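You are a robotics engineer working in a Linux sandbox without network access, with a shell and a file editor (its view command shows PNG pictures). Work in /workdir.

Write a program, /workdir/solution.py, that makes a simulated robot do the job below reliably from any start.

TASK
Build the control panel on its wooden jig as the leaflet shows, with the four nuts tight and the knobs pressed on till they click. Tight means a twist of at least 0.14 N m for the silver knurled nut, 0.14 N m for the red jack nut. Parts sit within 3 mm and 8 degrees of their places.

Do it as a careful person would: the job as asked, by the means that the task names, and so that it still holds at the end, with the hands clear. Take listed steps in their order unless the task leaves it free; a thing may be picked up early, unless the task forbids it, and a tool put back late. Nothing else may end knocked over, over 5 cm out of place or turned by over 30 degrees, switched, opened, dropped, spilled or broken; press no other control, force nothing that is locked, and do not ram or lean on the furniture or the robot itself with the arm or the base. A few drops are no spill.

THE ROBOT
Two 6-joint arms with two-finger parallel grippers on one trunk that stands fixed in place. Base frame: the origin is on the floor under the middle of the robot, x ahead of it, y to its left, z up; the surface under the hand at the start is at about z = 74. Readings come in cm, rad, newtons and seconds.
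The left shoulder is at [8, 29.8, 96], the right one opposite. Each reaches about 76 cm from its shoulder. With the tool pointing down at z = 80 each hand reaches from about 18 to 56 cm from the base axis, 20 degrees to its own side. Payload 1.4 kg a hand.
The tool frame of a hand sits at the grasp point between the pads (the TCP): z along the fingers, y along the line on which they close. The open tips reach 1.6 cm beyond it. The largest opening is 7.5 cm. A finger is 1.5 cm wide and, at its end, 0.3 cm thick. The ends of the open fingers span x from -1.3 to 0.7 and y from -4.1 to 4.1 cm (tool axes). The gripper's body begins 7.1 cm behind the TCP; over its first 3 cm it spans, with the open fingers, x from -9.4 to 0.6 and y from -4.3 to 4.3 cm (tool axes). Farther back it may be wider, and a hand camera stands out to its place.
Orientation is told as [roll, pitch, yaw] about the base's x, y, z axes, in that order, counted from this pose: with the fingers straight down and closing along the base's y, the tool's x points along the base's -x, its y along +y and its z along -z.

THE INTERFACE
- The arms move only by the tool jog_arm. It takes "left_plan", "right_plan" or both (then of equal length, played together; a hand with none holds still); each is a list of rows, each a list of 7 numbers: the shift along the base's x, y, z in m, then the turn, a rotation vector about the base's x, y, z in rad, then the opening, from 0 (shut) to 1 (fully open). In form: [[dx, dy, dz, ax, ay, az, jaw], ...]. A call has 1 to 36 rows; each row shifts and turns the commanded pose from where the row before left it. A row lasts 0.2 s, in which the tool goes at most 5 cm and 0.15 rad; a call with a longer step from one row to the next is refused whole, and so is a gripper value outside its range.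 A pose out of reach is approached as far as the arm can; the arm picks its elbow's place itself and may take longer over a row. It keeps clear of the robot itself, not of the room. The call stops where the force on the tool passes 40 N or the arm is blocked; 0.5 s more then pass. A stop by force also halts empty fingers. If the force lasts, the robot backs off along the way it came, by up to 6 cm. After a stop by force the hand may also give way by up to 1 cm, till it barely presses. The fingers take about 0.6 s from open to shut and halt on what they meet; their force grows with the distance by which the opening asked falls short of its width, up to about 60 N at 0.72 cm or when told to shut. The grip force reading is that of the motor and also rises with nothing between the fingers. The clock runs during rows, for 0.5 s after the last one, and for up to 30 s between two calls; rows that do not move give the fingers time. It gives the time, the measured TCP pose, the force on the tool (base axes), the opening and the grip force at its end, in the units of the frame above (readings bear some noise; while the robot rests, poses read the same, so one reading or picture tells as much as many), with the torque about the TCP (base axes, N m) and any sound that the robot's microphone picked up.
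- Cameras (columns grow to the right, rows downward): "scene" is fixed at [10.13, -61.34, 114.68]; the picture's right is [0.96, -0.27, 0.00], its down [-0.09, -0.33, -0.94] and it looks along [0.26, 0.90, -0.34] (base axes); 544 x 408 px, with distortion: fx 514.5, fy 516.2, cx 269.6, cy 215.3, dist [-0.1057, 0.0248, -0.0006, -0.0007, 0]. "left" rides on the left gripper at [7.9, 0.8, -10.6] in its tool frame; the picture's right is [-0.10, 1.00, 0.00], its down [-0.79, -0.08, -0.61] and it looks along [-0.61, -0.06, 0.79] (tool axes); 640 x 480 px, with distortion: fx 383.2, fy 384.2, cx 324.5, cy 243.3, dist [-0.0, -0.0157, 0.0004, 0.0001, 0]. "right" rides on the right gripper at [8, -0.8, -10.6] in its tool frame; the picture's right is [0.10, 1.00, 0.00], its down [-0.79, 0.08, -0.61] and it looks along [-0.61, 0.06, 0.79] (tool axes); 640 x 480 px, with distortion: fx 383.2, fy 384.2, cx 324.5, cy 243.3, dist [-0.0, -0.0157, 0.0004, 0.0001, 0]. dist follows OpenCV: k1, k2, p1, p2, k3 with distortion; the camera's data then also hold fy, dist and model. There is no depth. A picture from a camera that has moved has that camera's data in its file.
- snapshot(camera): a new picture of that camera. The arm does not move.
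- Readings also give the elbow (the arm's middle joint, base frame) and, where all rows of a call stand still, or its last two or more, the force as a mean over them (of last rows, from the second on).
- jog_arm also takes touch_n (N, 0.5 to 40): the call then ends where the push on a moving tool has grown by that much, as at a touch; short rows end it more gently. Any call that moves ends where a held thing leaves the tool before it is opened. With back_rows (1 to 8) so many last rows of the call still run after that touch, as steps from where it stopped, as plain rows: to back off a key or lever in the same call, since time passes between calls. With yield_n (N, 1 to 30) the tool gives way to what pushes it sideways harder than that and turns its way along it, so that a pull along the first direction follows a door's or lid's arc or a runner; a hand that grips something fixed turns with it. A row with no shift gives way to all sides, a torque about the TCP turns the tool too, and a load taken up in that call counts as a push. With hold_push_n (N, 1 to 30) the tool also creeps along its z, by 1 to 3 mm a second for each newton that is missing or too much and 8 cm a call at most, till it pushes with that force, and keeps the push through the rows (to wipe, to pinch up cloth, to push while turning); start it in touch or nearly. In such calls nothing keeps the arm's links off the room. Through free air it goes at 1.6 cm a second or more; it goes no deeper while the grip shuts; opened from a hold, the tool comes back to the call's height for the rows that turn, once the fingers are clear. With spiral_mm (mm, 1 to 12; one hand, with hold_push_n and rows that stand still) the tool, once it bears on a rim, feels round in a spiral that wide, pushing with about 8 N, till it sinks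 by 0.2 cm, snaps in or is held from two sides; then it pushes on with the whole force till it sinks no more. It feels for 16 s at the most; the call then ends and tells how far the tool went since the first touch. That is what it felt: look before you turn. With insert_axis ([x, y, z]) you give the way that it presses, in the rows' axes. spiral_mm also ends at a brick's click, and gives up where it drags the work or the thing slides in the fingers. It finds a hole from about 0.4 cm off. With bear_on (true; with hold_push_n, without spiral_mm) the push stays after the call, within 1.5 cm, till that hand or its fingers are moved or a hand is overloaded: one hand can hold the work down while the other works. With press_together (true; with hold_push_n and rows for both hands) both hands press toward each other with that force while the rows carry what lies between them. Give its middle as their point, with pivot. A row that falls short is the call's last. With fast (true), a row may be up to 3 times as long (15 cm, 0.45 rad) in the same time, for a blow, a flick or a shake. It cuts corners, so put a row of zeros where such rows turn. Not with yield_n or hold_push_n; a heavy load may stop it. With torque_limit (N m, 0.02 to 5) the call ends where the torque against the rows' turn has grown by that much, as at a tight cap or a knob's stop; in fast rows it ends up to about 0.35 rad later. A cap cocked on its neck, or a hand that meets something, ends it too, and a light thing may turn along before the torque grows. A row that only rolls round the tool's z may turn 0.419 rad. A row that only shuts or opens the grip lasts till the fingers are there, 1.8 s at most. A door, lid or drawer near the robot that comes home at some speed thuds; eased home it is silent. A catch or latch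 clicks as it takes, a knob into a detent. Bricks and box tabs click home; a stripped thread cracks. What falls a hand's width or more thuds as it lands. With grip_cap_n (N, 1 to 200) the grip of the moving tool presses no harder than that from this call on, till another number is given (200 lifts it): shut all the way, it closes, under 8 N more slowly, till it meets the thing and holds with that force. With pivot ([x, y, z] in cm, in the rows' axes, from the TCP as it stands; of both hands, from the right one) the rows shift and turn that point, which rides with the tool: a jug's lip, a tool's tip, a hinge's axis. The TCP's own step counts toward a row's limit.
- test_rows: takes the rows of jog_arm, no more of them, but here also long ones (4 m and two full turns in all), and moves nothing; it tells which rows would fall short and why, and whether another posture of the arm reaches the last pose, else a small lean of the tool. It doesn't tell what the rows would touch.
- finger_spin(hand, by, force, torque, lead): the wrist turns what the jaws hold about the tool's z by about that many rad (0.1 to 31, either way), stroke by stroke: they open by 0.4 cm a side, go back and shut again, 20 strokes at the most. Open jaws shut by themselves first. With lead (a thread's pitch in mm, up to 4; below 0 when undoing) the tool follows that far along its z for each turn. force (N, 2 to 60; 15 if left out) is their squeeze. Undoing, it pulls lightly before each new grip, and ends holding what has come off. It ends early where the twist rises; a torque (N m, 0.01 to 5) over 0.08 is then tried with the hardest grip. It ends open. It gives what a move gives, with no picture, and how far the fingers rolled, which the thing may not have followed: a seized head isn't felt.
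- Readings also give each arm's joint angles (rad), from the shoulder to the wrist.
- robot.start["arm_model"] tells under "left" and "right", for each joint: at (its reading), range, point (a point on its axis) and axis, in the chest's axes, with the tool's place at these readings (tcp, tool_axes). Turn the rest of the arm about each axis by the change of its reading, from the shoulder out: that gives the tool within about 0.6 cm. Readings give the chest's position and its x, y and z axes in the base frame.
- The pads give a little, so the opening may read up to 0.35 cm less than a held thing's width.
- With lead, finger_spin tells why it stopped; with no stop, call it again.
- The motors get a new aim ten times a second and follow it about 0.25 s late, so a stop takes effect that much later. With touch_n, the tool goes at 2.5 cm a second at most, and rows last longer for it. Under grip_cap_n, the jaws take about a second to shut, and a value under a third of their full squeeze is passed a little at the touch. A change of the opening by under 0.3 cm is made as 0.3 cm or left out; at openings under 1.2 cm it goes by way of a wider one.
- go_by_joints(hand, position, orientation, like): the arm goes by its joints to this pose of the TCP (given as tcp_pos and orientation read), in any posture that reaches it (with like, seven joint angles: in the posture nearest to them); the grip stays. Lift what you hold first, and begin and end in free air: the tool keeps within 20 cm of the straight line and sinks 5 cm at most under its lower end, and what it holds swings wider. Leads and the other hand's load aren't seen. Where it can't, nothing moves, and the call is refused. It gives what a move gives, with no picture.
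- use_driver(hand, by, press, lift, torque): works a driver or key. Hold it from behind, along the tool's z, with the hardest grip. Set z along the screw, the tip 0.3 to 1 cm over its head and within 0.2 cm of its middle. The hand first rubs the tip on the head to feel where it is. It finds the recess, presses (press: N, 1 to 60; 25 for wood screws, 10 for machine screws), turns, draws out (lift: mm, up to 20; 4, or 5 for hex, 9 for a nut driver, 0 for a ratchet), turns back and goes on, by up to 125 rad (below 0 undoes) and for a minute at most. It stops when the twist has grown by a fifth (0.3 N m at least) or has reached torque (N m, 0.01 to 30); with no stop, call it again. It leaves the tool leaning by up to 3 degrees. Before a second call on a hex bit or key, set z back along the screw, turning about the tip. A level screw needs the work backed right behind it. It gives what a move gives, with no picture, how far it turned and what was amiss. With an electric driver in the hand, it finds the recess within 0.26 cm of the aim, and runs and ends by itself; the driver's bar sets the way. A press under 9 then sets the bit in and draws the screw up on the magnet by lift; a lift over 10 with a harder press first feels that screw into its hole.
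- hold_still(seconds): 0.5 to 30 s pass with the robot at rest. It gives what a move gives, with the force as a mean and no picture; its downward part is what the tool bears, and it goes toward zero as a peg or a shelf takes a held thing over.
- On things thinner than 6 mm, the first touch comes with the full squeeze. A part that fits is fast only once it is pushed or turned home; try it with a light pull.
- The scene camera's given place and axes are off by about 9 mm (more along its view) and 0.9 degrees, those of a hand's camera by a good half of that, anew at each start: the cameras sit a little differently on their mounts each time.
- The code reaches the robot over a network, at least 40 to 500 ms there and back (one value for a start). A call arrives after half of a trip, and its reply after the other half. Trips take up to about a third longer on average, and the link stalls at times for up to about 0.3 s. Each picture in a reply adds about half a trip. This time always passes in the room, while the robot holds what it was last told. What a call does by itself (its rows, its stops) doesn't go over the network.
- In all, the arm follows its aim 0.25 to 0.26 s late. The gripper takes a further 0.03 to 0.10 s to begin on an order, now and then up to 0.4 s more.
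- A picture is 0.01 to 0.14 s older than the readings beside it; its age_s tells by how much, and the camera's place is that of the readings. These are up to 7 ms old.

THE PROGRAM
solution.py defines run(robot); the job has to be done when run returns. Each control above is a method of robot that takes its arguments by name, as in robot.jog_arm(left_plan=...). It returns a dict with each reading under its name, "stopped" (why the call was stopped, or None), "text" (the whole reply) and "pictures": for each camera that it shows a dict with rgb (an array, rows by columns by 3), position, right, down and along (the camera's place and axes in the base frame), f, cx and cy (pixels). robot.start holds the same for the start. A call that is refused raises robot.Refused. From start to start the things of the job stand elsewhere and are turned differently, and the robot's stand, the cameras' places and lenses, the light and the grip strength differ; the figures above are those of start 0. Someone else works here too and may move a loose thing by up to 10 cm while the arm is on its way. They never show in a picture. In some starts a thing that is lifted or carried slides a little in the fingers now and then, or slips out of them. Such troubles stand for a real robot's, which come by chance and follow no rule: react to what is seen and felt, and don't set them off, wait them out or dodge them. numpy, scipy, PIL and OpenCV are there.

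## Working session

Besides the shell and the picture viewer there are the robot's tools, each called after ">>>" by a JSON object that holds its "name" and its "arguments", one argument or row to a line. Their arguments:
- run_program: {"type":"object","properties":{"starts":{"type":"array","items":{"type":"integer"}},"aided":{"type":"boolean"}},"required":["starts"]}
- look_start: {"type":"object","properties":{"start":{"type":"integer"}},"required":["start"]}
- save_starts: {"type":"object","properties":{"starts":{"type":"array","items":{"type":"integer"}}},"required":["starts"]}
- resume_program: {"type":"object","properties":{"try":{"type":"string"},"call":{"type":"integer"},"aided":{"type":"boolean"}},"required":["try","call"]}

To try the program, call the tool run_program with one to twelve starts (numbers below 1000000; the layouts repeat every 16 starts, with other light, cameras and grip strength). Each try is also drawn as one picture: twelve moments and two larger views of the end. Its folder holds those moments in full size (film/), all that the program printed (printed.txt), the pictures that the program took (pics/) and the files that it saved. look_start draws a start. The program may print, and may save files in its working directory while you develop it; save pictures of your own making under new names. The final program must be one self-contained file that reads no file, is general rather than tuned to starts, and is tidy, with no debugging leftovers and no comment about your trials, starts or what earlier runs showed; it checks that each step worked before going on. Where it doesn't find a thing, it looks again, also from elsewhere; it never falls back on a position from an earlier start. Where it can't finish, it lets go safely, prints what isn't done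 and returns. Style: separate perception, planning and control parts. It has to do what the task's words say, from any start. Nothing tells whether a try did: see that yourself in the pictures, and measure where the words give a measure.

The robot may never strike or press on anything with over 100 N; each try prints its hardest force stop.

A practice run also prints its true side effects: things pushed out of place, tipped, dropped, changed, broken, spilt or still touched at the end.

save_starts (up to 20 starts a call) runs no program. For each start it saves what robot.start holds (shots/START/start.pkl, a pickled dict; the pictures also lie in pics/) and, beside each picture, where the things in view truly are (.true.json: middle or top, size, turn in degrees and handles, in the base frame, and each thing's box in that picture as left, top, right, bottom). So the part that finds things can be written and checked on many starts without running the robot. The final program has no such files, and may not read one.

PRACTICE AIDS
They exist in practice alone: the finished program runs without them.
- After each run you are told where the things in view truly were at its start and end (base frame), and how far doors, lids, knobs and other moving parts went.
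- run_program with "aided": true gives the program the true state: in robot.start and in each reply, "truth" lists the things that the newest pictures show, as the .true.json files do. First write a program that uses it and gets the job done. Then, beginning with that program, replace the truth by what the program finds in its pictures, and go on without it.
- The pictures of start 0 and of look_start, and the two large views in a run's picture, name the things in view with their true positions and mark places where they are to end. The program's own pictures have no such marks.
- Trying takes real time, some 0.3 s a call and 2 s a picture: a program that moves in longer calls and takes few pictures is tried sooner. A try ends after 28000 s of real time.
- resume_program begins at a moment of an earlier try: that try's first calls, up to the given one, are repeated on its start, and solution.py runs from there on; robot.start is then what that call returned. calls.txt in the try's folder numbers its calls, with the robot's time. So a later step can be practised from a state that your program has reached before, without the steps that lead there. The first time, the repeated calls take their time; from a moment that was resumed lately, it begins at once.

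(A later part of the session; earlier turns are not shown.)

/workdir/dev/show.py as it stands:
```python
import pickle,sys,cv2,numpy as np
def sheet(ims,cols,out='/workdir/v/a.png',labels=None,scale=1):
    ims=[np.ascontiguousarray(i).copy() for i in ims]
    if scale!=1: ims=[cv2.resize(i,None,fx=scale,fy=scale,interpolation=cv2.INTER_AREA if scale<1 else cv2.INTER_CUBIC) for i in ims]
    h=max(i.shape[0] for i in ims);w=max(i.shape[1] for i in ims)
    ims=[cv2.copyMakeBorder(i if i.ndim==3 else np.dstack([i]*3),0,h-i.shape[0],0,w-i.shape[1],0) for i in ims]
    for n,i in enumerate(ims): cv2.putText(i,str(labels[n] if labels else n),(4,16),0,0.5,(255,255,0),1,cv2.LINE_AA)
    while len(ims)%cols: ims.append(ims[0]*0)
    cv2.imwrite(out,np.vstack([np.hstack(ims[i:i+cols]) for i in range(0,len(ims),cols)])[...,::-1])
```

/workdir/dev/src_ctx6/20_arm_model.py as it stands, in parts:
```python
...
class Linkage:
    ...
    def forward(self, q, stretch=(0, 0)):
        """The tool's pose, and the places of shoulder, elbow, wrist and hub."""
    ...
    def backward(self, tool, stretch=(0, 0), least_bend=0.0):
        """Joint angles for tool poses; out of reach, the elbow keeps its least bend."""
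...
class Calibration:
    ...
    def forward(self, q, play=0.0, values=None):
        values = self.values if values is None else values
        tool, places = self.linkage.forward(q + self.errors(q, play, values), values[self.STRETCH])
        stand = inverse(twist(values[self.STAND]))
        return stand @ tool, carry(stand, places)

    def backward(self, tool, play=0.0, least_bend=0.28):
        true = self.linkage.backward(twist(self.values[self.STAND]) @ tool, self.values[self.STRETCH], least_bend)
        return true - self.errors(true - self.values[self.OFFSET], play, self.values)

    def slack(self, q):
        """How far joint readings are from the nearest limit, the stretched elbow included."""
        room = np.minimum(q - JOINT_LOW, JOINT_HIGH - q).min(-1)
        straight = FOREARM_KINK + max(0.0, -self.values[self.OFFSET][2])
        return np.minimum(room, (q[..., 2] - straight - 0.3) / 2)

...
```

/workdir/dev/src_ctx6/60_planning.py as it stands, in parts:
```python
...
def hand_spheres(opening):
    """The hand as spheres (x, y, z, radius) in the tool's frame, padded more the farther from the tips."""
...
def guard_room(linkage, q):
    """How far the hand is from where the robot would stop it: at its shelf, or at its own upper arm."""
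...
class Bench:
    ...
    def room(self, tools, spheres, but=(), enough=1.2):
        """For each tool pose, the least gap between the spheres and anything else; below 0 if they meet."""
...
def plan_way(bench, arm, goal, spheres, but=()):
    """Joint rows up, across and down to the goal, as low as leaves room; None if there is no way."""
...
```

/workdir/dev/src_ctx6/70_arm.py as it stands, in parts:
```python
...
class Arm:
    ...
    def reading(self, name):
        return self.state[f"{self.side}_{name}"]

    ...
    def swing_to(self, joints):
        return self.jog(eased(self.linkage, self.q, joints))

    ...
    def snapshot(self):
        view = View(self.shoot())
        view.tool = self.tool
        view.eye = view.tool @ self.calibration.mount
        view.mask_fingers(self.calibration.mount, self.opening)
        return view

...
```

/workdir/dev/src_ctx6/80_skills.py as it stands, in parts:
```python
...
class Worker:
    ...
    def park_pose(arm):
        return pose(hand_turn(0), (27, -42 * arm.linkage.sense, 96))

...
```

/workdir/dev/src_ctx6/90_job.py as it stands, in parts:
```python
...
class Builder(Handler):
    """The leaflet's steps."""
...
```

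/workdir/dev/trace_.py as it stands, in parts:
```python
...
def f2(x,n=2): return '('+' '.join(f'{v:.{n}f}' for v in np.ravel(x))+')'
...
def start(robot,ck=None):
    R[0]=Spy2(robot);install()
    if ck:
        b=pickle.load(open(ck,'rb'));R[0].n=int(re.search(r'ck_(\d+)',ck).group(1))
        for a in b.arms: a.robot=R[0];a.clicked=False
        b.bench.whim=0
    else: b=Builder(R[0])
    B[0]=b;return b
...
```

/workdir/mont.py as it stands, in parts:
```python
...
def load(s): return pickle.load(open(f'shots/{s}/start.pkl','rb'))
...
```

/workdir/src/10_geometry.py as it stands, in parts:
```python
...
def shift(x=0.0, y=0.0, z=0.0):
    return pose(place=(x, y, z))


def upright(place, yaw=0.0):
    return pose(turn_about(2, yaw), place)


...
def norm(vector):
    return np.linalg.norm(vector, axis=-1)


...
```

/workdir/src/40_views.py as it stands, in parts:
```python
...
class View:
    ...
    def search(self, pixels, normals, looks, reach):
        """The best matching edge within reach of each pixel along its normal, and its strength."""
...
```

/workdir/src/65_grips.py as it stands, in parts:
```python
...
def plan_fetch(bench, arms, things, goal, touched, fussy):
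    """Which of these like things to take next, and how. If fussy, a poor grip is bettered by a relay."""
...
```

```bash
cd /workdir; cat src/85_handling* src/90_job*
```

```text
# ======================================================================================
# Control: taking things and putting them down
# ======================================================================================

GRIP_FORCES = {VOLUME: 25, TONE: 25, JACK: 25, PLATE: 30, SILVER_NUT: 30, RED_NUT: 30, KNOB: 45}
SURE = 0.55  # the share of its edges that a thing has to show
CLEAR_OF_ALL = 5.5
PART_COUNT = 12


class Handler(Worker):
    """Carries one thing at a time: `load` is that thing and `held` its pose in the tool's frame."""

    def __init__(self, robot):
        super().__init__(robot)
        self.load = self.held = self.wide = None

    def covers(self, but=()):
        return [thing for thing in self.bench.things(but) if thing.kind is not NEIGHBOURS]

    def survey(self):
        """Finds the loose things anew; after a mishap from other places than before."""
        bench, change = self.bench, min(self.bench.whim, 1.0)
        with_plate = all(thing.kind is not PLATE for thing in bench.fitted)
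        views = self.look_over(SURVEY + change * bench.chance.uniform(-3, 3, 3) * [1, 1, 0], 25 - 2 * change, change)
        covers = self.covers(bench.loose) + [bench.shelf]
        bench.loose = search_table(views, covers, with_plate)
        if len(bench.loose + bench.fitted) < PART_COUNT:
            views += self.look_over(blind_spots(bench, views, covers), 21, change)
            bench.loose = search_table(views, covers, with_plate)

    def look_again(self, thing, view):
        """Measures a thing from close by. Tells whether it is there, and whether all is as it was known."""
        fit = measure_again(thing, view, self.covers([thing]))
        if fit.share() < SURE:
            return False, False
        moved, thing.frame = norm(fit.frame[:3, 3] - thing.place), settled(thing.kind, fit.frame)
        newcomers = search_table([view], self.covers() + [self.bench.shelf], False)
        self.bench.loose += newcomers
        return True, moved < 0.6 and not newcomers

    def approach(self, thing, plan):
        """Brings the open hand above the thing; False if the plan has to be made anew."""
        def go_above():
            plan.arm.jaw = plan.grips.opening
            self.go(plan.arm, shift(*plan.way_out) @ thing.frame @ plan.grip)

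        go_above()
        there, as_known = self.look_again(thing, plan.arm.look(self.covers()))
        if not there:
            for view in self.look_over([thing.place], 19, self.bench.whim):
                there, as_known = self.look_again(thing, view)
            if not there:
                raise Mishap(f"the {thing.kind.name} is no longer where it was")
            go_above()
        return as_known

    def take_hold(self, thing, plan):
        """Grips the thing; False if the plan has to be made anew."""
        arm, grips = plan.arm, plan.grips
        if not self.approach(thing, plan):
            return False
        self.wide = grips.opening
        for depth in grips.depths:
            arm.come_down(thing.frame @ plan.grip, plan.way_out, depth)
            held = inverse(arm.tool) @ thing.frame
            held[1, 3] = inverse(plan.grip)[1, 3]
            if arm.grip(grips.width, GRIP_FORCES[thing.kind]):
                self.bench.loose.remove(thing)
                self.load, self.held = thing, held
                return True
            arm.set_jaw(self.wide)
        raise Mishap(f"the fingers missed the {thing.kind.name}")

    def pick(self, thing, plan):
        """Takes the thing up; False if the plan has to be made anew."""
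        if not self.take_hold(thing, plan):
            return False
        self.out.move(shift(*plan.way_out) @ thing.frame @ plan.grip, step=1.0)
        self.look_at_load()
        return True

    def sees_load(self):
        """Measures how the load sits in the fingers. Tells whether that worked."""
        arm, kind = self.out, self.load.kind
        if arm.opening < 0.5:
            raise Dropped(f"the {kind.name} has left the fingers")
        view = arm.look(self.covers() + [Thing(kind, arm.tool @ self.held)])
        fit = measure_held(kind, self.held, view, self.covers())
        if fit.share() > 0.42:
            self.held = inverse(view.tool) @ fit.frame
        return fit.share() > 0.3

    def look_at_load(self):
        if not self.sees_load():
            raise Mishap(f"the {self.load.kind.name} doesn't sit in the fingers as it should")

    def carry_to(self, frame):
        arm = self.out
        spheres = np.vstack([hand_spheres(arm.opening), thing_spheres(self.load.kind, self.held)])
        self.go(arm, frame @ inverse(self.held), spheres)

    def move_load(self, frame, step=0.3):
        self.out.move(frame @ inverse(self.held), step=step, touching=True)

    def height_over(self, frame):
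        return (self.out.tool @ self.held)[2, 3] - frame[2, 3]

    def release(self, frame):
        """Leaves the load at this pose and draws back."""
        arm, thing = self.out, self.load
        thing.frame, self.load = frame, None
        self.bench.loose.append(thing)
        arm.set_jaw(self.wide)
        arm.move(shift(z=3) @ arm.tool, step=1.0)
        return thing

    def put_down(self, frame):
        self.carry_to(shift(z=2) @ frame)
        self.sees_load()
        self.out.come_down(raised(frame @ inverse(self.held), hand_spheres(self.wide), TABLE), UP, 0.08)
        return self.release(frame)

    def fetch(self, kind, goal, touched):
        """Takes up a thing of this kind in a grip that suits the goal. Gives the goal, turned as suits the grip."""
        relays = 0
        for _ in range(10):
            if all(thing.kind is not kind for thing in self.bench.loose):
                self.survey()
            things = [thing for thing in self.bench.loose if thing.kind is kind]
            if not things:
                raise Mishap(f"no {kind.name} is to be seen")
            thing, plan = plan_fetch(self.bench, self.arms, things, goal, touched, fussy=relays < 2)
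            if not plan:
                raise Mishap(f"the {kind.name} can't be reached")
            if self.pick(thing, plan):
                if plan.final:
                    return plan.goal
                self.put_down(plan.goal)
                relays += 1
        raise Mishap(f"the {kind.name} can't be taken")

    def recover(self):
        """Lifts the hand clear and puts down what it holds. After a mishap, nothing on the table is sure."""
        arm = self.out
        if arm:
            if not self.load and arm.jaw == 0:
                arm.set_jaw(min(max(self.wide, arm.opening + 0.8), FULL_OPENING))
            clear = raised(arm.tool, hand_spheres(arm.opening), CLEAR_OF_ALL if arm.tool[2, 3] > 0.5 else TRAVEL_HEIGHT)
            arm.move(clear, step=1.0)
        if self.load:
            frame = plan_put_down(self.bench, arm, self.load.kind, self.held)
            if frame is None:
                raise Mishap(f"there is no room to put the {self.load.kind.name} down")
            self.put_down(frame)
        self.bench.loose = []


# ======================================================================================
# Control: the job
# ======================================================================================

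PLATE_SEAT = upright((POCKETS[0, 0], 0, 1.0))
NUT_SEATS = upright(POCKETS * [1, 1, 0] + UP)
NUT_STARTS = {SILVER_NUT: 0.6, RED_NUT: 0.45}  # above the seat, where the thread takes
KNOB_SEATS = upright(POCKETS[:3] * [1, 1, 0] + 1.95 * UP)
INTO_POCKET = ((0.15, 0.04), (0.22, 0.08), (0.15, 0.3), (0.32, 0.04), (0.25, 0.3))
OVER_SHAFTS = ((0.15, 0.01), (0.25, 0.02), (0.35, 0.03), (0.45, 0.02))
OVER_BUSHES = ((0.1, 0.01), (0.16, 0.02), (0.22, 0.01), (0.3, 0.03))
OVER_SHAFT = ((0.18, 0.04), (0.28, 0.04), (0.38, 0.04), (0.48, 0.04))
TWIST, THREAD_PITCH = 0.26, 0.1
FIRM_PUSH = 28
ATTEMPTS = 7


class Builder(Handler):
    """The leaflet's steps."""

    def near(self, place):
        """The fitted things that the tips may come close to when working at this place."""
        return [thing for thing in self.bench.fitted if thing.kind is PLATE or norm(thing.place[:2] - place[:2]) < 1]

    def hover(self, frame):
        """Holds the load at this pose, measured anew."""
        self.out.move(shift(z=0.3) @ frame @ inverse(self.held), step=1.0)
        self.look_at_load()
        self.out.move(frame @ inverse(self.held))
        self.out.settle(frame @ inverse(self.held), 0.04, 3)

    def feel_round(self, frame, radius, rock):
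        """Rubs the load round this pose, twice, rocking it about its axis."""
        part = np.arange(1, 19) / 18
        sway = radius * np.sqrt(np.abs(np.sin(np.pi * part)))
        way = frame @ upright(np.c_[sway * np.cos(4 * np.pi * part), sway * np.sin(4 * np.pi * part), 0 * part],
                              rock * np.sin((6 if rock < 0.1 else 2) * np.pi * part))
        self.out.jog(self.out.joints_for(way @ inverse(self.held)), touching=True)

    def work_in(self, goal, rim, searches):
        """Lowers the load past a rim so high above the goal. Each search is a radius and a rocking angle."""
        def sinks():
            self.move_load(shift(z=rim - 0.7) @ goal, 0.25)
            return self.height_over(goal) < rim - 0.38

        for radius, rock in searches:
            self.hover(shift(z=rim + 0.22) @ goal)
            if sinks():
                return
            self.move_load(shift(z=rim - 0.2) @ goal)
            self.feel_round(shift(z=rim - 0.2) @ goal, radius, rock)
            if sinks():
                return
        raise Mishap(f"the {self.load.kind.name} doesn't go in")

    def views_of(self, seat):
        """Pictures of a seat, one after the other, from different sides."""
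        for distance in (17, 19, 21):
            yield from self.look_over([seat[:3, 3]], distance, variety=1.0)

    def see_at(self, kind, seat, view, heights):
        """The pose of a thing of this kind if the view shows it at or above the seat, else None."""
        covers = [thing for thing in self.covers() if thing.kind is not kind or norm(thing.place - seat[:3, 3]) > 1.5]
        fit = measure_seated(kind, seat, view, covers, heights)
        return fit.frame if fit.share() > SURE else None

    def left_at(self, kind, seat, heights):
        """The thing that an earlier attempt has left at or above this seat, if there is one."""
        if self.bench.whim:
            frames = [self.see_at(kind, seat, view, heights) for view in self.views_of(seat)]
            frames = [frame for frame in frames if frame is not None]
            if len(frames) >= 2:
                self.bench.loose.append(Thing(kind, frames[0]))
                return self.bench.loose[-1]
        return None

    def accept(self, thing, seat, tolerance=0.2):
        """Counts the thing as fitted once it is seen to be at its seat."""
        for view in chain([self.out.look(self.covers())], self.views_of(seat)):
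            frame = self.see_at(thing.kind, seat, view, (0, 0.3))
            if frame is not None and is_at(frame, seat, tolerance):
                self.bench.loose.remove(thing)
                self.bench.fitted.append(thing)
                thing.frame = seat
                return
        raise Mishap(f"the {thing.kind.name} isn't at its place")

    def seat_part(self, kind, k):
        seat = upright(POCKETS[k])
        part = self.left_at(kind, seat, (0, 0.3, 0.6))
        if not part or not is_at(part.frame, seat):
            self.fetch(kind, seat, [self.bench.jig])
            self.carry_to(shift(z=2.4) @ seat)
            self.work_in(seat, POCKET_DEPTH, INTO_POCKET)
            part = self.release(seat)
        self.accept(part, seat)

    def lay_plate(self):
        plate = self.left_at(PLATE, PLATE_SEAT, (0, 0.3, 0.6))
        if not plate or not is_at(plate.frame, PLATE_SEAT):
            self.fetch(PLATE, PLATE_SEAT, [self.bench.jig])
            self.carry_to(shift(z=3.6) @ PLATE_SEAT)
            self.work_in(PLATE_SEAT, 2.2, OVER_SHAFTS)
            self.work_in(PLATE_SEAT, 0.62, OVER_BUSHES)
            plate = self.release(PLATE_SEAT)
        self.accept(plate, PLATE_SEAT)

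    def stroke(self, grip, start, length, sink=0.0, step=0.13, **options):
        """Turns the hand clockwise about a nut's axis. Gives how far it got and whether the twist stopped it."""
        arm, part = self.out, np.linspace(0, 1, int(abs(length) / step) + 2)[1:]
        way = start @ upright(np.outer(-sink * part, UP), -length * part) @ grip
        stopped = arm.jog(arm.joints_for(way), touching=True, **options)
        turned = -heading(inverse(start) @ arm.tool @ inverse(grip))
        return length / 2 + wrap(turned - length / 2), stopped

    def start_nut(self, kind, k):
        """Sets a nut on its thread and gives it a first turn."""
        start = shift(z=NUT_STARTS[kind]) @ NUT_SEATS[k]
        goal = self.fetch(kind, start, self.near(POCKETS[k]))
        self.carry_to(shift(z=2.6) @ goal)
        if kind is SILVER_NUT:
            self.work_in(goal, SHAFT_TOP - goal[2, 3], OVER_SHAFT)
        self.hover(shift(z=0.35) @ goal)
        try:
            self.move_load(shift(z=-0.2) @ goal, 0.2)
            self.stroke(inverse(self.held), shift(z=-0.2) @ goal, 1.3, torque_limit=TWIST)
        finally:
            nut = self.release(start)
        return nut

    def tighten(self, nut, k):
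        """Turns a nut down, stroke by stroke, till the twist stops two strokes in a row early."""
        seat = NUT_SEATS[k]
        plan = plan_strokes(self.bench, self.arms, nut.kind, seat, self.near(POCKETS[k]) + [nut])
        if not plan:
            raise Mishap("the nut can't be reached")
        arm, grip, length = plan
        arm.jaw = self.wide = nut.kind.width + 1.0
        self.go(arm, shift(z=2.5) @ seat @ grip)
        arm.look(self.covers())
        start, allowed = shift(z=0.1) @ seat, 2 * np.pi * (NUT_STARTS[nut.kind] / THREAD_PITCH + 2)
        arm.come_down(start @ grip, UP)
        early_stops, stopped = 0, False
        while early_stops < 2 and allowed > 0:
            if not arm.grip(nut.kind.width, 45):
                raise Mishap("the nut isn't on its thread")
            turned, stopped = self.stroke(grip, start, min(length, 1.2) if stopped else length, sink=0.1,
                                          step=0.06 if stopped else 0.13, torque_limit=TWIST)
            early_stops = early_stops + 1 if stopped and turned < 0.6 else 0
            allowed -= max(turned, 0.5)
            arm.set_jaw(self.wide)
            self.stroke(grip, start @ upright((0, 0, 0), -turned), -turned)
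            arm.settle(start @ grip, 0.1, 2)
        arm.move(shift(z=2.5) @ start @ grip, step=1.0)
        if early_stops < 2:
            raise Mishap("the nut doesn't get tight")

    def fit_nut(self, kind, k):
        nut = self.left_at(kind, NUT_SEATS[k], (0, 0.3, 0.6)) or self.start_nut(kind, k)
        self.tighten(nut, k)
        self.accept(nut, NUT_SEATS[k])

    def push_home(self, goal):
        """Pushes the knob in the hand down till it clicks or the push is firm, and lets go of it."""
        arm = self.out
        try:
            for depth in np.arange(0.3, 2.6, 0.25):
                if arm.clicked or arm.force[2] > FIRM_PUSH:
                    break
                self.move_load(shift(z=-depth) @ goal)
            self.move_load(goal)
        finally:
            knob = self.release(goal)
        return knob

    def press_again(self, knob, k):
        """Gives a firm push to a knob that is on its shaft already."""
        plan = plan_transfer(self.bench, self.arms, knob, knob.frame, part_grips(KNOB), knob.frame, self.near(POCKETS[k]))
        if not plan or not self.take_hold(knob, plan):
            raise Mishap("the knob on the shaft can't be gripped")
        self.out.clicked = False
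        return self.push_home(KNOB_SEATS[k])

    def press_knob(self, k):
        knob = self.left_at(KNOB, KNOB_SEATS[k], (0, 0.35, 0.7, 1.05))
        if knob:
            knob = self.press_again(knob, k)
        else:
            goal = self.fetch(KNOB, KNOB_SEATS[k], self.near(POCKETS[k]))
            self.carry_to(shift(z=2.4) @ goal)
            self.out.clicked = False
            self.work_in(goal, SHAFT_TOP - goal[2, 3], OVER_SHAFT)
            knob = self.push_home(goal)
            if not self.out.clicked:
                raise Mishap("the knob didn't click")
        self.accept(knob, KNOB_SEATS[k], 0.3)

    def steps(self):
        yield "finding the jig", self.get_ready
        for k, kind in enumerate((VOLUME, VOLUME, TONE, JACK)):
            yield f"{kind.name} in pocket {k + 1}", partial(self.seat_part, kind, k)
        yield "plate", self.lay_plate
        for k, kind in enumerate((SILVER_NUT, SILVER_NUT, SILVER_NUT, RED_NUT)):
            yield f"{kind.name} at hole {k + 1}", partial(self.fit_nut, kind, k)
        for k in range(3):
            yield f"knob on shaft {k + 1}", partial(self.press_knob, k)

    def persist(self, step):
        """Does a step, anew and a little differently after each mishap. Tells whether it was done."""
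        for attempt in range(ATTEMPTS):
            self.bench.whim = 0.25 * attempt
            try:
                if attempt:
                    self.recover()
                step()
                return True
            except Mishap as mishap:
                print(f"Mishap: {mishap}")
                if isinstance(mishap, Dropped):
                    self.load = None
        return False

    def withdraw(self):
        self.recover()
        self.park()


def run(robot):
    builder = Builder(robot)
    undone = list(builder.steps())
    while undone and builder.persist(undone[0][1]):
        undone.pop(0)
    builder.persist(builder.withdraw if undone else builder.park)
    print("Not done: " + ", ".join(name for name, _ in undone) if undone else "The control panel is built.")
```

```bash
cd /workdir; cat dev/trace_.py dev/sol_dev.py dev/rep.py dev/show.sh dev/ed.py; cat dev/drops.py; grep -n -B14 -A12 "48" runs/036_start310/log.txt | grep -n -i -B14 -A12 "force" | head -70
```

```text
# development only: wraps the program with a log (log.txt), pictures of fits and checkpoints
from lib import *
import lib,functools,traceback
LOG=[None];R=[None];B=[None]
def log(*a):
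    if LOG[0] is None: LOG[0]=open('log.txt','a',buffering=1)
    print(f'[{R[0].n}]',*a,file=LOG[0])
def f2(x,n=2): return '('+' '.join(f'{v:.{n}f}' for v in np.ravel(x))+')'
def six(T): d=untwist(T);return f2(d[:3])+f2(np.degrees(d[3:]),0)
class Spy2(Spy):
    def __getattr__(s,name):
        if name.startswith('__'): raise AttributeError(name)
        f=getattr(s.r,name)
        def call(**k):
            x=f(**k);s.n+=1
            if x.get('truth') is not None: s.truth=x['truth']
            if x.get('stopped'): log('STOP',x['stopped'][:110])
            extra=[l for l in x.get('text','').split('\n') if l and not re.match(r'((left|right)_(tcp_pos|orientation|contact_force|wrist_torque|opening|finger_force|joint angles|elbow|mean force):|(left|right) joints allow|time|chest|truth|stopped)',l)]
            if extra and name!='snapshot': log('TEXT',' | '.join(extra)[:200])
            return x
        return call
def true_near(kind,place):
    if not R[0].truth: return ''
    T=[t for t in truth_things(R[0].truth,jig_of(layout())) if t.kind is kind]
    if not T: return ''
    t=min(T,key=lambda t:norm(t.place-place));return t
def err(kind,frame):
    t=true_near(kind,frame[:3,3])
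    return '' if not t else 'err'+f2(frame[:3,3]-t.place,1)+(f'{deg(wrap(heading(frame)-heading(t.frame))):.0f}' if kind.has_tab or kind is PLATE else '')
def shot(tag,kind,view,fit):
    p=carry(fit.frame,part_edges(kind,fit.frame,view.eye[:3,3]).points);n=f'{R[0].n:04}{tag}'
    c=np.clip(view.pixels(fit.frame[None,:3,3]+[0,0,.7])[0],(110,90),(530,390)).astype(int)
    t=true_near(kind,fit.frame[:3,3]);pickle.dump(dict(view=pack(view),kind=kind,frame=fit.frame,true=t and t.frame,held=B[0].held,covers=B[0].covers()),open(n+'.pkl','wb'))
    if kind is PLATE: sv(n,view,p,scale=1)
    else: sv(n,view,p,crop=(c[0]-105,c[1]-80,c[0]+105,c[1]+80),scale=3)
def after(cls,name,fn):
    old=getattr(cls,name)
    def new(*a,**k):
        r=old(*a,**k);fn(r,*a,**k);return r
    setattr(cls,name,new)
def before(cls,name,fn):
    old=getattr(cls,name)
    def new(*a,**k):
        fn(*a,**k);return old(*a,**k)
    setattr(cls,name,new)
def st(a): return f'F{f2(a.force,0)} M{a.reading("wrist_torque")[2]:.2f} o{a.opening:.2f}'
def pl(p,th):
    T=th.frame@p.grip;return f"{p.arm.side} cost {p.cost:.1f} yaw {deg(np.arctan2(-T[0,1],T[1,1])):.0f} tilt {np.degrees(np.arcsin(-T[2,0])):.0f} out{f2(p.way_out,1)}"
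def install():
    after(lib,'measure_again',lambda f,th,v,c:(log(' again',f'{f.share():.2f}',f2(f.values[:3]),'jig',int(v.on_jig),err(th.kind,f.frame)),shot('a',th.kind,v,f)))
    after(lib,'measure_held',lambda f,k,h,v,c:(log(' held',f'{f.share():.2f}/{f.share(TAB_EDGE):.2f}',six(inverse(v.tool@h)@f.frame),'jig',int(v.on_jig),f2(B[0].out.drift),err(k,f.frame)),shot('h',k,v,f)))
    after(lib,'measure_seated',lambda f,k,s,v,c,h=0:(log(' seated',f'{f.share():.2f}',six(inverse(s)@f.frame),'jig',int(v.on_jig),err(k,f.frame)),shot('s',k,v,f)))
    before(Handler,'take_hold',lambda s,th,p:log('pick' if p.final else 'relay',th.kind.name,f2(th.place,1),pl(p,th)))
    after(Arm,'come_down',lambda r,a,T,*w:log(' down',f2((a.tool-T)[:3,3]),st(a)))
    after(Arm,'set_jaw',lambda r,a,o,**k:o==0 and (k.get('grip_cap_n')!=45 or not 1.5<a.opening<2.15) and log(' shut',st(a)))
    after(Handler,'move_load',lambda r,s,T,*a:log('  load',f'z{T[2,3]:.2f}',six(inverse(upright(T[:3,3]))@s.out.tool@s.held@upright((0,0,0),-heading(T))),st(s.out)))
    before(Builder,'feel_round',lambda s,T,r,k:log('  round',r,k))
    after(Builder,'stroke',lambda r,s,g,T,l,*a,**k:l>0 and log('  stroke',f'{r[0]:.2f}/{l:.2f}',st(s.out)))
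    after(lib,'plan_strokes',lambda r,*a:log('strokes',r and (r[0].side,deg(np.arcsin(-r[1][2,0])),round(r[2],1))))
    after(Handler,'survey',lambda r,s:log('survey',*[t.kind.name[:3]+f2(t.place[:2],0) for t in s.bench.loose]))
    before(Mishap,'__init__',lambda s,*a:log('MISHAP',*a))
    def check(s,step):
        log('STEP',len(s.bench.fitted),f'cpu {time.process_time():.0f}');pickle.dump(s,open(f'ck_{R[0].n}.pkl','wb'))
    before(Builder,'persist',check)
def start(robot,ck=None):
    R[0]=Spy2(robot);install()
    if ck:
        b=pickle.load(open(ck,'rb'));R[0].n=int(re.search(r'ck_(\d+)',ck).group(1))
        for a in b.arms: a.robot=R[0];a.clicked=False
        b.bench.whim=0
    else: b=Builder(R[0])
    B[0]=b;return b
def main(robot,ck=None,upto=13):
    b=start(robot,ck);undone=list(b.steps())[len(b.bench.fitted)+1 if ck else 0:upto]
    try:
        while undone and b.persist(undone[0][1]): undone.pop(0)
        b.persist(b.withdraw if undone else b.park);print('FAILED '+undone[0][0] if undone else 'done',R[0].n)
    except Exception as e: print('CRASH',undone[0][0] if undone else '',repr(e));log(traceback.format_exc())
import sys; sys.path.insert(0,'/workdir/dev')
import trace_ as T
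def run(robot): T.main(robot)
# compact report of a batch of runs: python rep.py 023
import sys,glob,re
for d in sorted(glob.glob(f'/workdir/runs/{sys.argv[1]}_*'),key=lambda d:int(d.split('start')[1])):
    try: L=open(d+'/log.txt').read().split('\n')
    except Exception: print(d.split('_')[-1],open(d+'/printed.txt').read()[-600:].replace('\n',' | '));continue
    n=int(d.split('start')[1]);P=[l for l in open(d+'/printed.txt').read().split('\n') if l and not l.startswith('Mishap')]
    step=0;ev=[];rounds={};lo={}
    for l in L:
        if ' STEP ' in l: step=int(l.split()[2])
        if 'MISHAP' in l: ev.append(f's{step}'+l.replace(' MISHAP','')[:75])
        if ' relay ' in l: ev.append(f's{step}R')
        if ' round ' in l: rounds[step]=rounds.get(step,0)+1
        m=re.search(r'(again|held|seated) (\d\.\d\d)',l)
        if m: lo[m[1][0]]=min(lo.get(m[1][0],(9,)),(float(m[2]),l.split(']')[0][1:]))
    print(n,f'L{n%16}',P[-1][:70] if P else '','rounds',rounds,'low',' '.join(f'{k}{v[0]}@{v[1]}' for k,v in lo.items()),'|',' '.join(ev))
#!/bin/sh
awk -F'[][]' -v a=$2 -v b=$3 '$2>=a && $2<=b' /workdir/runs/$1/log.txt | cut -c1-${4:-150}; echo
import glob
def sub(a,b,n=1):
    hits=[p for p in glob.glob('/workdir/src/*.py') if a in open(p).read()]
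    assert len(hits)==1,(len(hits),a[:60])
    s=open(hits[0]).read();assert n==0 or s.count(a)==n,(s.count(a),a[:60]);open(hits[0],'w').write(s.replace(a,b))
def redef(name,new,indent=''):
    import re
    pat=re.compile(r'^'+indent+r'def '+name+r'\(.*?(?=^\n*(?:'+indent+r'(?:def |@)|[^\s])|\Z)',re.S|re.M)
    hits=[p for p in glob.glob('/workdir/src/*.py') if re.search(r'^'+indent+'def '+name+r'\(',open(p).read(),re.M)]
    assert len(hits)==1,(name,hits)
    L=open(hits[0]).read().split('\n');i=next(k for k,l in enumerate(L) if l.startswith(indent+'def '+name+'('));j=i+1
    while j<len(L) and (not L[j].strip() or L[j].startswith(indent+' ')): j+=1
    while not L[j-1].strip(): j-=1
    if not new.strip():
        while j<len(L) and not L[j].strip(): j+=1
    L[i:j]=new.strip('\n').split('\n') if new.strip() else [];open(hits[0],'w').write('\n'.join(L))
def method(name,new): redef(name,new,'    ')
# development only: lets go of parts on their way to the jig, to see how they land and to save pictures of them
from trace_ import *
import trace_ as T
def let_go(b,goal,rng,lo=0.35):
    arm=b.out
    spheres=np.vstack([hand_spheres(arm.opening),thing_spheres(b.load.kind,b.held)])
    way=plan_way(b.bench,arm,goal@inverse(b.held),spheres)
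    k=int(rng.uniform(lo,1)*len(way));arm.drift=np.zeros(3)
    if k>20: arm.jog(way[:k-20]);way=way[k-20:];k=20
    aims=arm.linkage.forward(way[:k+3]+arm.lag)[0];aims=np.concatenate([in_steps(a,c,4.5,.145) for a,c in zip([arm.aim,*aims],aims)])
    poses=np.concatenate([arm.aim[None],aims]);sw=Rotation.from_matrix(poses[1:,:3,:3]@np.swapaxes(poses[:-1,:3,:3],1,2)).as_rotvec()
    jaw=np.zeros(len(aims));jaw[-3:]=(b.wide if b.load.kind is not PLATE or b.wide>4.5 else 4.6)/7.5
    rows=np.c_[np.diff(poses[:,:3,3],axis=0)/100,sw,jaw]
    r=arm.robot.jog_arm(**{arm.side+'_plan':rows.tolist()});arm.state.clear();arm.state.update(r);arm.aim=arm.told;arm.lag*=0;arm.jaw=jaw[-1]*7.5
    return (arm.tool@b.held)[:3,3]
def main(robot):
    b=start(robot);n=layout();rng=np.random.default_rng(n);upto=[1,3,5,6,6,8][n//16%6];jig=jig_of(n);out=[]
    for name,step in list(b.steps())[:upto]:
        if not b.persist(step): print('FAILED',name);return
    b.bench.whim=0
    if not b.bench.loose: b.survey()
    order=[t for t in b.bench.loose if t.kind is not PLATE];rng.shuffle(order);order=order[:6]+[t for t in b.bench.loose if t.kind is PLATE]
    if upto==5: order=order[-1:]+order[:4]
    seen={}
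    for i,th in enumerate(order):
        k=th.kind;j=rng.integers(3)
        seat=upright(POCKETS[3 if k is JACK else j]) if k.has_tab else PLATE_SEAT if k is PLATE else KNOB_SEATS[j] if k is KNOB else shift(z=.6)@NUT_SEATS[3 if k is RED_NUT else j]
        try:
            touched=[b.bench.jig]+b.bench.fitted
            th,plan=plan_fetch(b.bench,b.arms,[th],seat,touched,False)
            if not plan or not b.pick(th,plan): continue
            goal=shift(z=3.6 if k is PLATE else 2.5)@plan.goal
            at=let_go(b,goal,rng);b.load=None
            b.out.move(raised(b.out.tool,hand_spheres(7.5),6),step=1.5)
            known=[t for t in b.bench.things() if t.kind is not NEIGHBOURS];views=[];tr={}
            for d in (22,19,19):
                views+=b.look_over([np.r_[at[:2],0 if b.bench.jig.distance(at[None]*[1,1,0])[0]<1 else -2]],d,1.0)
                for t in R[0].truth: tr[t['name'],tuple(t['centre'])]=t
                new=[t for t in tr.values() if NAME.get(t['name']) is k and all(o.kind is not k or norm(o.place[:2]-np.array(t['centre'][:2])+jig)>1.6 for o in known)]
                if new: t=min(new,key=lambda t:norm(np.array(t['centre'][:2])-jig-at[:2]));at=np.array(t['centre'])-np.r_[jig,76.5]
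            if new:
                print(f"{k.name[:3]}{f2(at,1)}t{t['tilt']}",end=' ')
                b.bench.loose.append(Thing(Kind('x',(Solid(0,-.1,.1,(2,9)),) if k is PLATE else (Solid(1.6,-1.8,1.8),)) if t['tilt']>3 else k,truth_things([t],jig)[0].frame if t['tilt']<=3 else upright(at,np.radians(t['yaw']+90))))
                KINDS['x']=b.bench.loose[-1].kind
            else: print(k.name[:3],'lost',end=' ')
            pickle.dump(dict(views=[pack(v) for v in views],kind=k,true=t if new else None,truth=list(tr.values()),known=[(o.kind.name,o.frame) for o in known]),open(f'drop{i}.pkl','wb'))
        except Mishap as m:
            print('[',str(m)[:40],']',end=' ');loose=b.bench.loose
            try: b.recover()
            except Mishap: return
            b.bench.loose=loose
    tr={}
    def keep(r,*a):
        for t in R[0].truth: tr[t['name'],tuple(t['centre'])]=t
    after(Arm,'look',keep)
    views=b.look_over(SURVEY,25)
    pickle.dump(dict(views=[pack(v) for v in views],truth=list(tr.values()),fitted=[(o.kind.name,o.frame) for o in b.bench.fitted],shelf=b.bench.shelf.frame),open('all.pkl','wb'))
    b.park()
1-1-[0] STEP 0 cpu 0
2-2-[52] STEP 0 cpu 3
3-3-[77] survey pla(-11 -0) sil(-6 -10) sil(-15 -4) kno(-7 -15) red(5 9) sil(-7 -22) jac(-0 11) kno(8 -14) vol(-12 20) kno(6 -4) vol(11 9) ton(13 -4)
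4-4-[77] pick volume potentiometer (-12.1 19.7 -2.5) left cost 0.9 yaw -71 tilt 5 out(0.0 0.0 4.5)
5-5-[79]  again 0.83 (-0.01 0.05 0.01) jig 0 err(0.1 0.0 0.0)-0
6-6-[82]  down (0.02 0.06 0.06) F(-1 0 1) M-0.02 o3.61
7-7-[83]  shut F(-1 1 0) M-0.03 o2.27
8-8-[85]  held 0.78/0.93 (-0.07 -0.00 0.01)(0 0 1) jig 0 (0.00 0.00 0.00) err(0.1 0.0 0.0)0
9-9-[88]  held 0.80/0.88 (-0.01 0.00 -0.01)(0 0 -0) jig 1 (-0.02 -0.02 0.06) err(-0.1 -0.0 0.0)-0
10-10-[93]   load z-0.70 (0.02 0.01 0.13)(0 0 0) F(2 -1 3) M0.02 o2.27
11-11-[96]  seated 0.85 (0.01 0.01 0.03)(0 -0 -0) jig 1 err(-0.1 0.0 0.0)-0
12-12-[96] STEP 1 cpu 14
13-13-[96] relay volume potentiometer (10.6 9.0 -2.5) left cost 1.5 yaw -142 tilt -10 out(0.0 0.0 4.5)
14:14:[98] STOP stopped in row 3 (left hand): the force on the tool passed its limit at 48 N (the readings are from after the 
15-15:[98] TEXT stops so far: 1, the hardest at 48 N
16:16:[98] MISHAP stopped in row 3 (left hand): the force on the tool passed its limit at 48 N (the readings are from after the stop); the commanded pose is now the measured one
17-17:[99] TEXT stops so far: 1, the hardest at 48 N
18-18:[100] TEXT stops so far: 1, the hardest at 48 N
19-19-[101]  seated 0.23 (0.04 0.09 0.62)(0 -0 1) jig 1 err(-0.0 -4.3 0.6)1
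20-20:[102] TEXT stops so far: 1, the hardest at 48 N
21-21-[103]  seated 0.32 (0.05 0.09 -0.10)(-2 1 -0) jig 1 err(-0.0 -4.3 -0.1)-0
22-22:[104] TEXT stops so far: 1, the hardest at 48 N
23-23-[105]  seated 0.35 (0.10 0.14 -0.16)(-1 1 -0) jig 1 err(0.0 -4.3 -0.2)-0
24-24:[106] TEXT stops so far: 1, the hardest at 48 N
25-25:[108] TEXT stops so far: 1, the hardest at 48 N
26-26:[110] TEXT stops so far: 1, the hardest at 48 N
27-27:[112] TEXT stops so far: 1, the hardest at 48 N
28-28:[114] TEXT stops so far: 1, the hardest at 48 N
```

```bash
cd /workdir; sed -n 94,101p runs/036_start310/calls.txt | cut -c1-400; cat dev/lib.py | head -90; ls runs/036_start310 | head -30
```

```text
94 213.7 s jog_arm
95 215.1 s jog_arm
96 215.2 s snapshot
97 224.7 s jog_arm
98 227.5 s jog_arm
99 229.6 s jog_arm
100 232.7 s jog_arm
101 232.8 s snapshot
import glob,sys,pickle,time,os
sys.path.insert(0,'/workdir/dev')
from show import sheet
for _f in sorted(glob.glob('/workdir/src/[0-9]*.py')): exec(compile(open(_f).read(),_f,'exec'))
np.set_printoptions(precision=3,suppress=True,linewidth=200)
def draw(v,pts,scale=1,col=(0,255,0),im=None,r=1):
    if im is None: im=cv2.resize(v.rgb.clip(0,255).astype(np.uint8),None,fx=scale,fy=scale,interpolation=cv2.INTER_CUBIC)
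    for u in v.pixels(pts).reshape(-1,2):
        if abs(u).max()<2000: cv2.circle(im,tuple(np.round(((u+.5)*scale-.5)*16).astype(int)),int(r*12),col,-1,cv2.LINE_AA,4)
    return im
exec(compile(open('/workdir/dev/harness.py').read(),'harness.py','exec'))
0079a.pkl
0079a.png
0085h.pkl
0085h.png
0088h.pkl
0088h.png
0096s.pkl
0096s.png
0101s.pkl
0101s.png
0103s.pkl
0103s.png
0105s.pkl
0105s.png
0134a.pkl
0134a.png
0141h.pkl
0141h.png
0145h.pkl
0145h.png
0156s.pkl
0156s.png
0159a.pkl
0159a.png
0166h.pkl
0166h.png
0179a.pkl
0179a.png
0186h.pkl
0186h.png
```

```bash
cd /workdir; cat dev/harness.py; cat > dev/t1.py <<'E'
from lib import *
import lib
sys.modules['__main__'].__dict__.update(lib.__dict__)
import trace_
b=pickle.load(open('/workdir/runs/036_start310/ck_96.pkl','rb'))
things=[t for t in b.bench.loose if t.kind.name==VOLUME.name]
th,plan=plan_fetch(b.bench,b.arms,things,upright(POCKETS[1]),[b.bench.jig],True)
arm=plan.arm;print(arm.side,plan.cost,plan.final)
goal=shift(*plan.way_out)@th.frame@plan.grip
way=plan_way(b.bench,arm,goal,hand_spheres(plan.grips.opening))
print(len(way));print(way[30:]);print(arm.calibration.slack(way[30:]));print(arm.calibration.values[6:12])
print(arm.linkage.forward(way[30:])[0][:,:3,3]);print(guard_room(arm.linkage,way[30:]))
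print(arm.calibration.forward(way[30:])[0][:,:3,3])
print(b.bench.room(arm.calibration.forward(way[30:])[0],hand_spheres(3.6),enough=5))
E
cd dev; python t1.py
```

```text
# development only: records calls, lets an experiment script run with the sources
import os,re
TRUEJIG={1:(38.1,5.0),7:(38.1,-10),14:(48.1,0)}
NAME={'large volume potentiometer':VOLUME,'blue tone potentiometer':TONE,'black jack socket':JACK,'tapered control panel':PLATE,'silver knurled nut':SILVER_NUT,'red jack nut':RED_NUT,'black skirted knob':KNOB}
KINDS={k.name:k for k in tuple(KIT)+(JIG,REST,NEIGHBOURS,SHELF)}
def _kind(n): return KINDS[n]
import copyreg; copyreg.pickle(Kind,lambda k:(_kind,(k.name,)))
class Spy:
    def __init__(s,r): s.r=r;s.n=0;s.start=r.start;s.Refused=r.Refused;s.truth=r.start.get('truth');s.pics=0;s.verbose=False
    def __getattr__(s,name):
        if name.startswith('__'): raise AttributeError(name)
        f=getattr(s.r,name)
        def call(**k):
            x=f(**k);s.n+=1
            if x.get('truth') is not None: s.truth=x['truth']
            if name=='snapshot': s.pics+=1
            if x.get('stopped'): print(f'[{s.n}] stopped:',x['stopped'])
            extra=[l for l in x.get('text','').split('\n') if l and not re.match(r'(left|right|time|chest|truth)',l)]
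            if extra and name!='snapshot' and not x.get('stopped'): print(f'[{s.n}]',' | '.join(extra)[:300])
            return x
        return call
    def __reduce__(s): return (_nospy,())
def _nospy(): return None
def layout(): return int(re.search(r'start(\d+)',os.getcwd()).group(1))
def truth_things(truth,jig):
    out=[]
    for t in truth:
        k=NAME.get(t['name'])
        if k is None: continue
        c=np.array(t['centre'])-np.r_[jig,76.5];a=np.radians(t.get('yaw',0)+90)
        if k.has_tab: c[:2]+=(.68 if k is JACK else .58)*np.array([np.cos(a),np.sin(a)])
        c[2]+=.1 if k is PLATE else -k.height/2
        out.append(Thing(k,upright(c,a)))
    return out
def deg(x): return np.degrees(x).round(1)
def sv(name,v,*pts,crop=None,scale=2):
    im=None
    for p,c in zip(pts,[(0,255,0),(255,0,255),(255,255,0)]*9): im=draw(v,p,scale,c,im)
    if im is None: im=draw(v,np.zeros((0,3)),scale)
    if crop: im=im[crop[1]*scale:crop[3]*scale,crop[0]*scale:crop[2]*scale]
    cv2.imwrite(name+'.png',im[...,::-1])

def pack(v):
    d=dict(vars(v));d['rgb']=cv2.imencode('.png',v.rgb.astype(np.uint8))[1];d['free']=np.packbits(v.free);del d['grey'];d.pop('shades',None);return d
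def unpack(d):
    v=View.__new__(View);vars(v).update(d);v.rgb=cv2.imdecode(d['rgb'],1).astype(np.float32);v.free=np.unpackbits(d['free']).reshape(v.rgb.shape[:2])
    v.grey=cv2.GaussianBlur(v.rgb@np.float32([.5,.5,0]),(0,0),.6);return v

JIGS={0:(33,10),1:(38,5),2:(43,5),3:(43,-10),4:(38,-5),5:(43,0),6:(48,0),7:(38,-10),8:(43,-5),9:(38,-5),10:(38,10),11:(33,-10),12:(38,10),13:(48,5),14:(48,0),15:(33,5)}
def jig_of(n): return np.array(JIGS[n%16])+[.1,0]
def load_survey(d):
    D=pickle.load(open(d+'/survey.pkl','rb'));n=int(re.search(r'start(\d+)',d).group(1))
    return [unpack(v) for v in D['views']],truth_things(D['truth'],jig_of(n)),D
left 1.5129690190037735 False
39
[[ 0.52   1.073  0.86   1.055  1.736 -1.757]
 [ 0.52   1.074  0.858  1.056  1.738 -1.801]
 [ 0.521  1.076  0.856  1.056  1.739 -1.836]
 [ 0.521  1.077  0.855  1.057  1.741 -1.866]
 [ 0.521  1.078  0.854  1.057  1.742 -1.889]
 [ 0.522  1.078  0.853  1.057  1.743 -1.91 ]
 [ 0.522  1.079  0.852  1.057  1.743 -1.928]
 [ 0.523  1.133  0.772  1.084  1.744 -1.929]
 [ 0.525  1.186  0.691  1.111  1.745 -1.929]]
[0.154 0.153 0.152 0.152 0.151 0.149 0.131 0.11  0.07 ]
[ 0.     0.006 -0.011  0.1   -0.009 -0.026]
[[56.854  8.975 82.861]
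 [57.011  8.837 82.868]
 [57.135  8.718 82.873]
 [57.233  8.619 82.876]
 [57.312  8.535 82.878]
 [57.378  8.462 82.879]
 [57.437  8.394 82.879]
 [58.03   7.98  82.289]
 [58.546  7.607 81.667]]
[19.172 19.165 19.16  19.156 19.152 19.149 19.147 18.84  18.529]
[[ 8.84  10.126  5.649]
 [ 8.995  9.985  5.64 ]
 [ 9.117  9.865  5.631]
 [ 9.214  9.764  5.622]
 [ 9.292  9.679  5.615]
 [ 9.357  9.606  5.608]
 [ 9.415  9.537  5.602]
 [10.     9.133  5.011]
 [10.508  8.771  4.39 ]]
[3.015 2.994 2.982 2.976 2.975 2.977 2.98  2.561 2.235]
```

```bash
cd /workdir; cat > solution.py <<'E'
import sys; sys.path.insert(0,'/workdir/dev')
from trace_ import *
def run(robot):
    b=Builder(robot)
    for arm in b.arms: arm.swing_to(arm.linkage.backward(b.park_pose(arm)))
    for arm in b.arms:
        def q(bend,sh=.85): return np.array([0.3,sh+(.62-bend)*.65,bend+.24,1.3+(.62-bend)*.35,1.7,-1.9])
        for lo in (.5,.44,.38,.32):
            out=[]
            for rows in (1,2,4,8):
                for a,c in ((.64,lo),(lo,.64)):
                    try: arm.jog(np.linspace(arm.q,q(a),30)[1:]) if abs(arm.q-q(a)).max()<.4 else arm.swing_to(q(a))
                    except Mishap as m: out.append('x')
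                    try:
                        arm.jog(np.linspace(arm.q,q(c),rows+1)[1:]);out.append(f'{rows}:{norm(arm.force):.0f}')
                    except Mishap as m: out.append(f'{rows}:STOP'+(re.search(r'at (\d+) N',str(m)) or [0,str(m)[:20]])[1])
            print(arm.side,lo,*out)
        arm.swing_to(arm.linkage.backward(b.park_pose(arm)))
E
```

```text
(no output)
```

>>> {"name": "run_program", "arguments": {
  "starts": [310],
  "aided": true
}}

```text
start 310: the program ran to its end; ended at 521 s after 132 calls; force stops 0; side effects: none; picture: runs/037_start310/film.png
truly, at the start (base frame, cm): large volume potentiometer middle [59.1, 9.5, 75.8], turned 139.0 degrees; large volume potentiometer middle [35.9, 20.3, 75.8], turned -171.0 degrees; blue tone potentiometer middle [60.1, -4.4, 75.8], turned -53.0 degrees; black jack socket middle [48.3, 12.0, 75.0], turned 140.0 degrees; tapered control panel middle [37.0, 0.0, 75.1], turned -90.0 degrees; silver knurled nut middle [42.0, -9.6, 74.4], turned -102.0 degrees; silver knurled nut middle [33.1, -4.0, 74.4], turned 34.0 degrees; silver knurled nut middle [41.5, -21.7, 74.4], turned -137.0 degrees; red jack nut middle [53.5, 8.6, 74.4], turned -150.0 degrees; black skirted knob middle [54.3, -4.3, 74.9], turned -75.0 degrees; black skirted knob middle [40.8, -14.9, 74.9], turned 73.0 degrees; black skirted knob middle [56.4, -13.5, 74.9], turned -35.0 degrees; steel pole piece middle [42.0, -28.0, 75.8], turned -90.0 degrees; steel pole piece middle [46.0, -28.0, 75.8], turned -90.0 degrees; steel pole piece middle [42.0, -32.0, 75.8], turned -90.0 degrees; steel pole piece middle [46.0, -32.0, 75.8], turned -90.0 degrees
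truly, at the end (base frame, cm): large volume potentiometer middle [59.1, 9.5, 75.8], turned 139.0 degrees; large volume potentiometer middle [35.9, 20.3, 75.8], turned -171.0 degrees; blue tone potentiometer middle [60.1, -4.4, 75.8], turned -53.0 degrees; black jack socket middle [48.3, 12.0, 75.0], turned 140.0 degrees; tapered control panel middle [37.0, 0.0, 75.1], turned -90.0 degrees; silver knurled nut middle [42.0, -9.6, 74.4], turned -102.0 degrees; silver knurled nut middle [33.1, -4.0, 74.4], turned 34.0 degrees; silver knurled nut middle [41.5, -21.7, 74.4], turned -137.0 degrees; red jack nut middle [53.5, 8.6, 74.4], turned -150.0 degrees; black skirted knob middle [54.3, -4.3, 74.9], turned -75.0 degrees; black skirted knob middle [40.8, -14.9, 74.9], turned 73.0 degrees; black skirted knob middle [56.4, -13.5, 74.9], turned -35.0 degrees; green pickup base middle [36.3, -45.5, 76.2], turned -90.0 degrees; steel pole piece middle [42.0, -32.0, 75.8], turned -90.0 degrees; steel pole piece middle [42.0, -28.0, 75.8], turned -90.0 degrees; steel pole piece middle [46.0, -32.0, 75.8], turned -90.0 degrees
left 0.5 1:5 1:2 2:2 2:3 4:4 4:2 8:5 8:3
left 0.44 1:4 1:4 2:4 2:2 4:4 4:4 8:4 8:3
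left 0.38 1:3 1:3 2:3 2:3 4:4 4:3 8:2 8:2
left 0.32 1:4 1:3 2:5 2:4 4:5 4:3 8:4 8:3
right 0.5 1:3 1:3 2:3 2:4 4:4 4:3 8:2 8:3
right 0.44 1:3 1:4 2:4 2:3 4:5 4:3 8:3 8:2
right 0.38 1:4 1:3 2:1 2:4 4:3 4:4 8:5 8:4
right 0.32 1:3 1:3 2:3 2:3 4:1 4:3 8:3 8:2
```

```bash
cd /workdir; cat > solution.py <<'E'
import sys; sys.path.insert(0,'/workdir/dev')
from trace_ import *
def run(robot):
    b=start(robot,'/workdir/runs/036_start310/ck_96.pkl')
    things=[t for t in b.bench.loose if t.kind.name==VOLUME.name]
    th,plan=plan_fetch(b.bench,b.arms,things,upright(POCKETS[1]),[b.bench.jig],True)
    arm=plan.arm;arm.jaw=plan.grips.opening
    goal=shift(*plan.way_out)@th.frame@plan.grip
    way=plan_way(b.bench,arm,goal,hand_spheres(plan.grips.opening))
    def tr(tag,w):
        try: arm.jog(w);print(tag,f2(arm.q),f2(arm.force,0),f2(arm.reading('wrist_torque')),f2(arm.lag,3))
        except Mishap as m: print(tag,'STOP',str(m)[:90],f2(arm.q),f2(arm.force,0),f2(arm.reading('wrist_torque')))
    tr('all',way)
    for k in range(2):
        tr('back',np.linspace(arm.q,way[25],12)[1:])
        tr('a',way[26:36]);tr('b',way[36:])
    tr('back',np.linspace(arm.q,way[25],12)[1:])
    tr('a',way[26:36])
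    for k in (36,37,38): tr(k,way[k:k+1])
    robot.snapshot(camera='scene')
E
```

```text
(no output)
```

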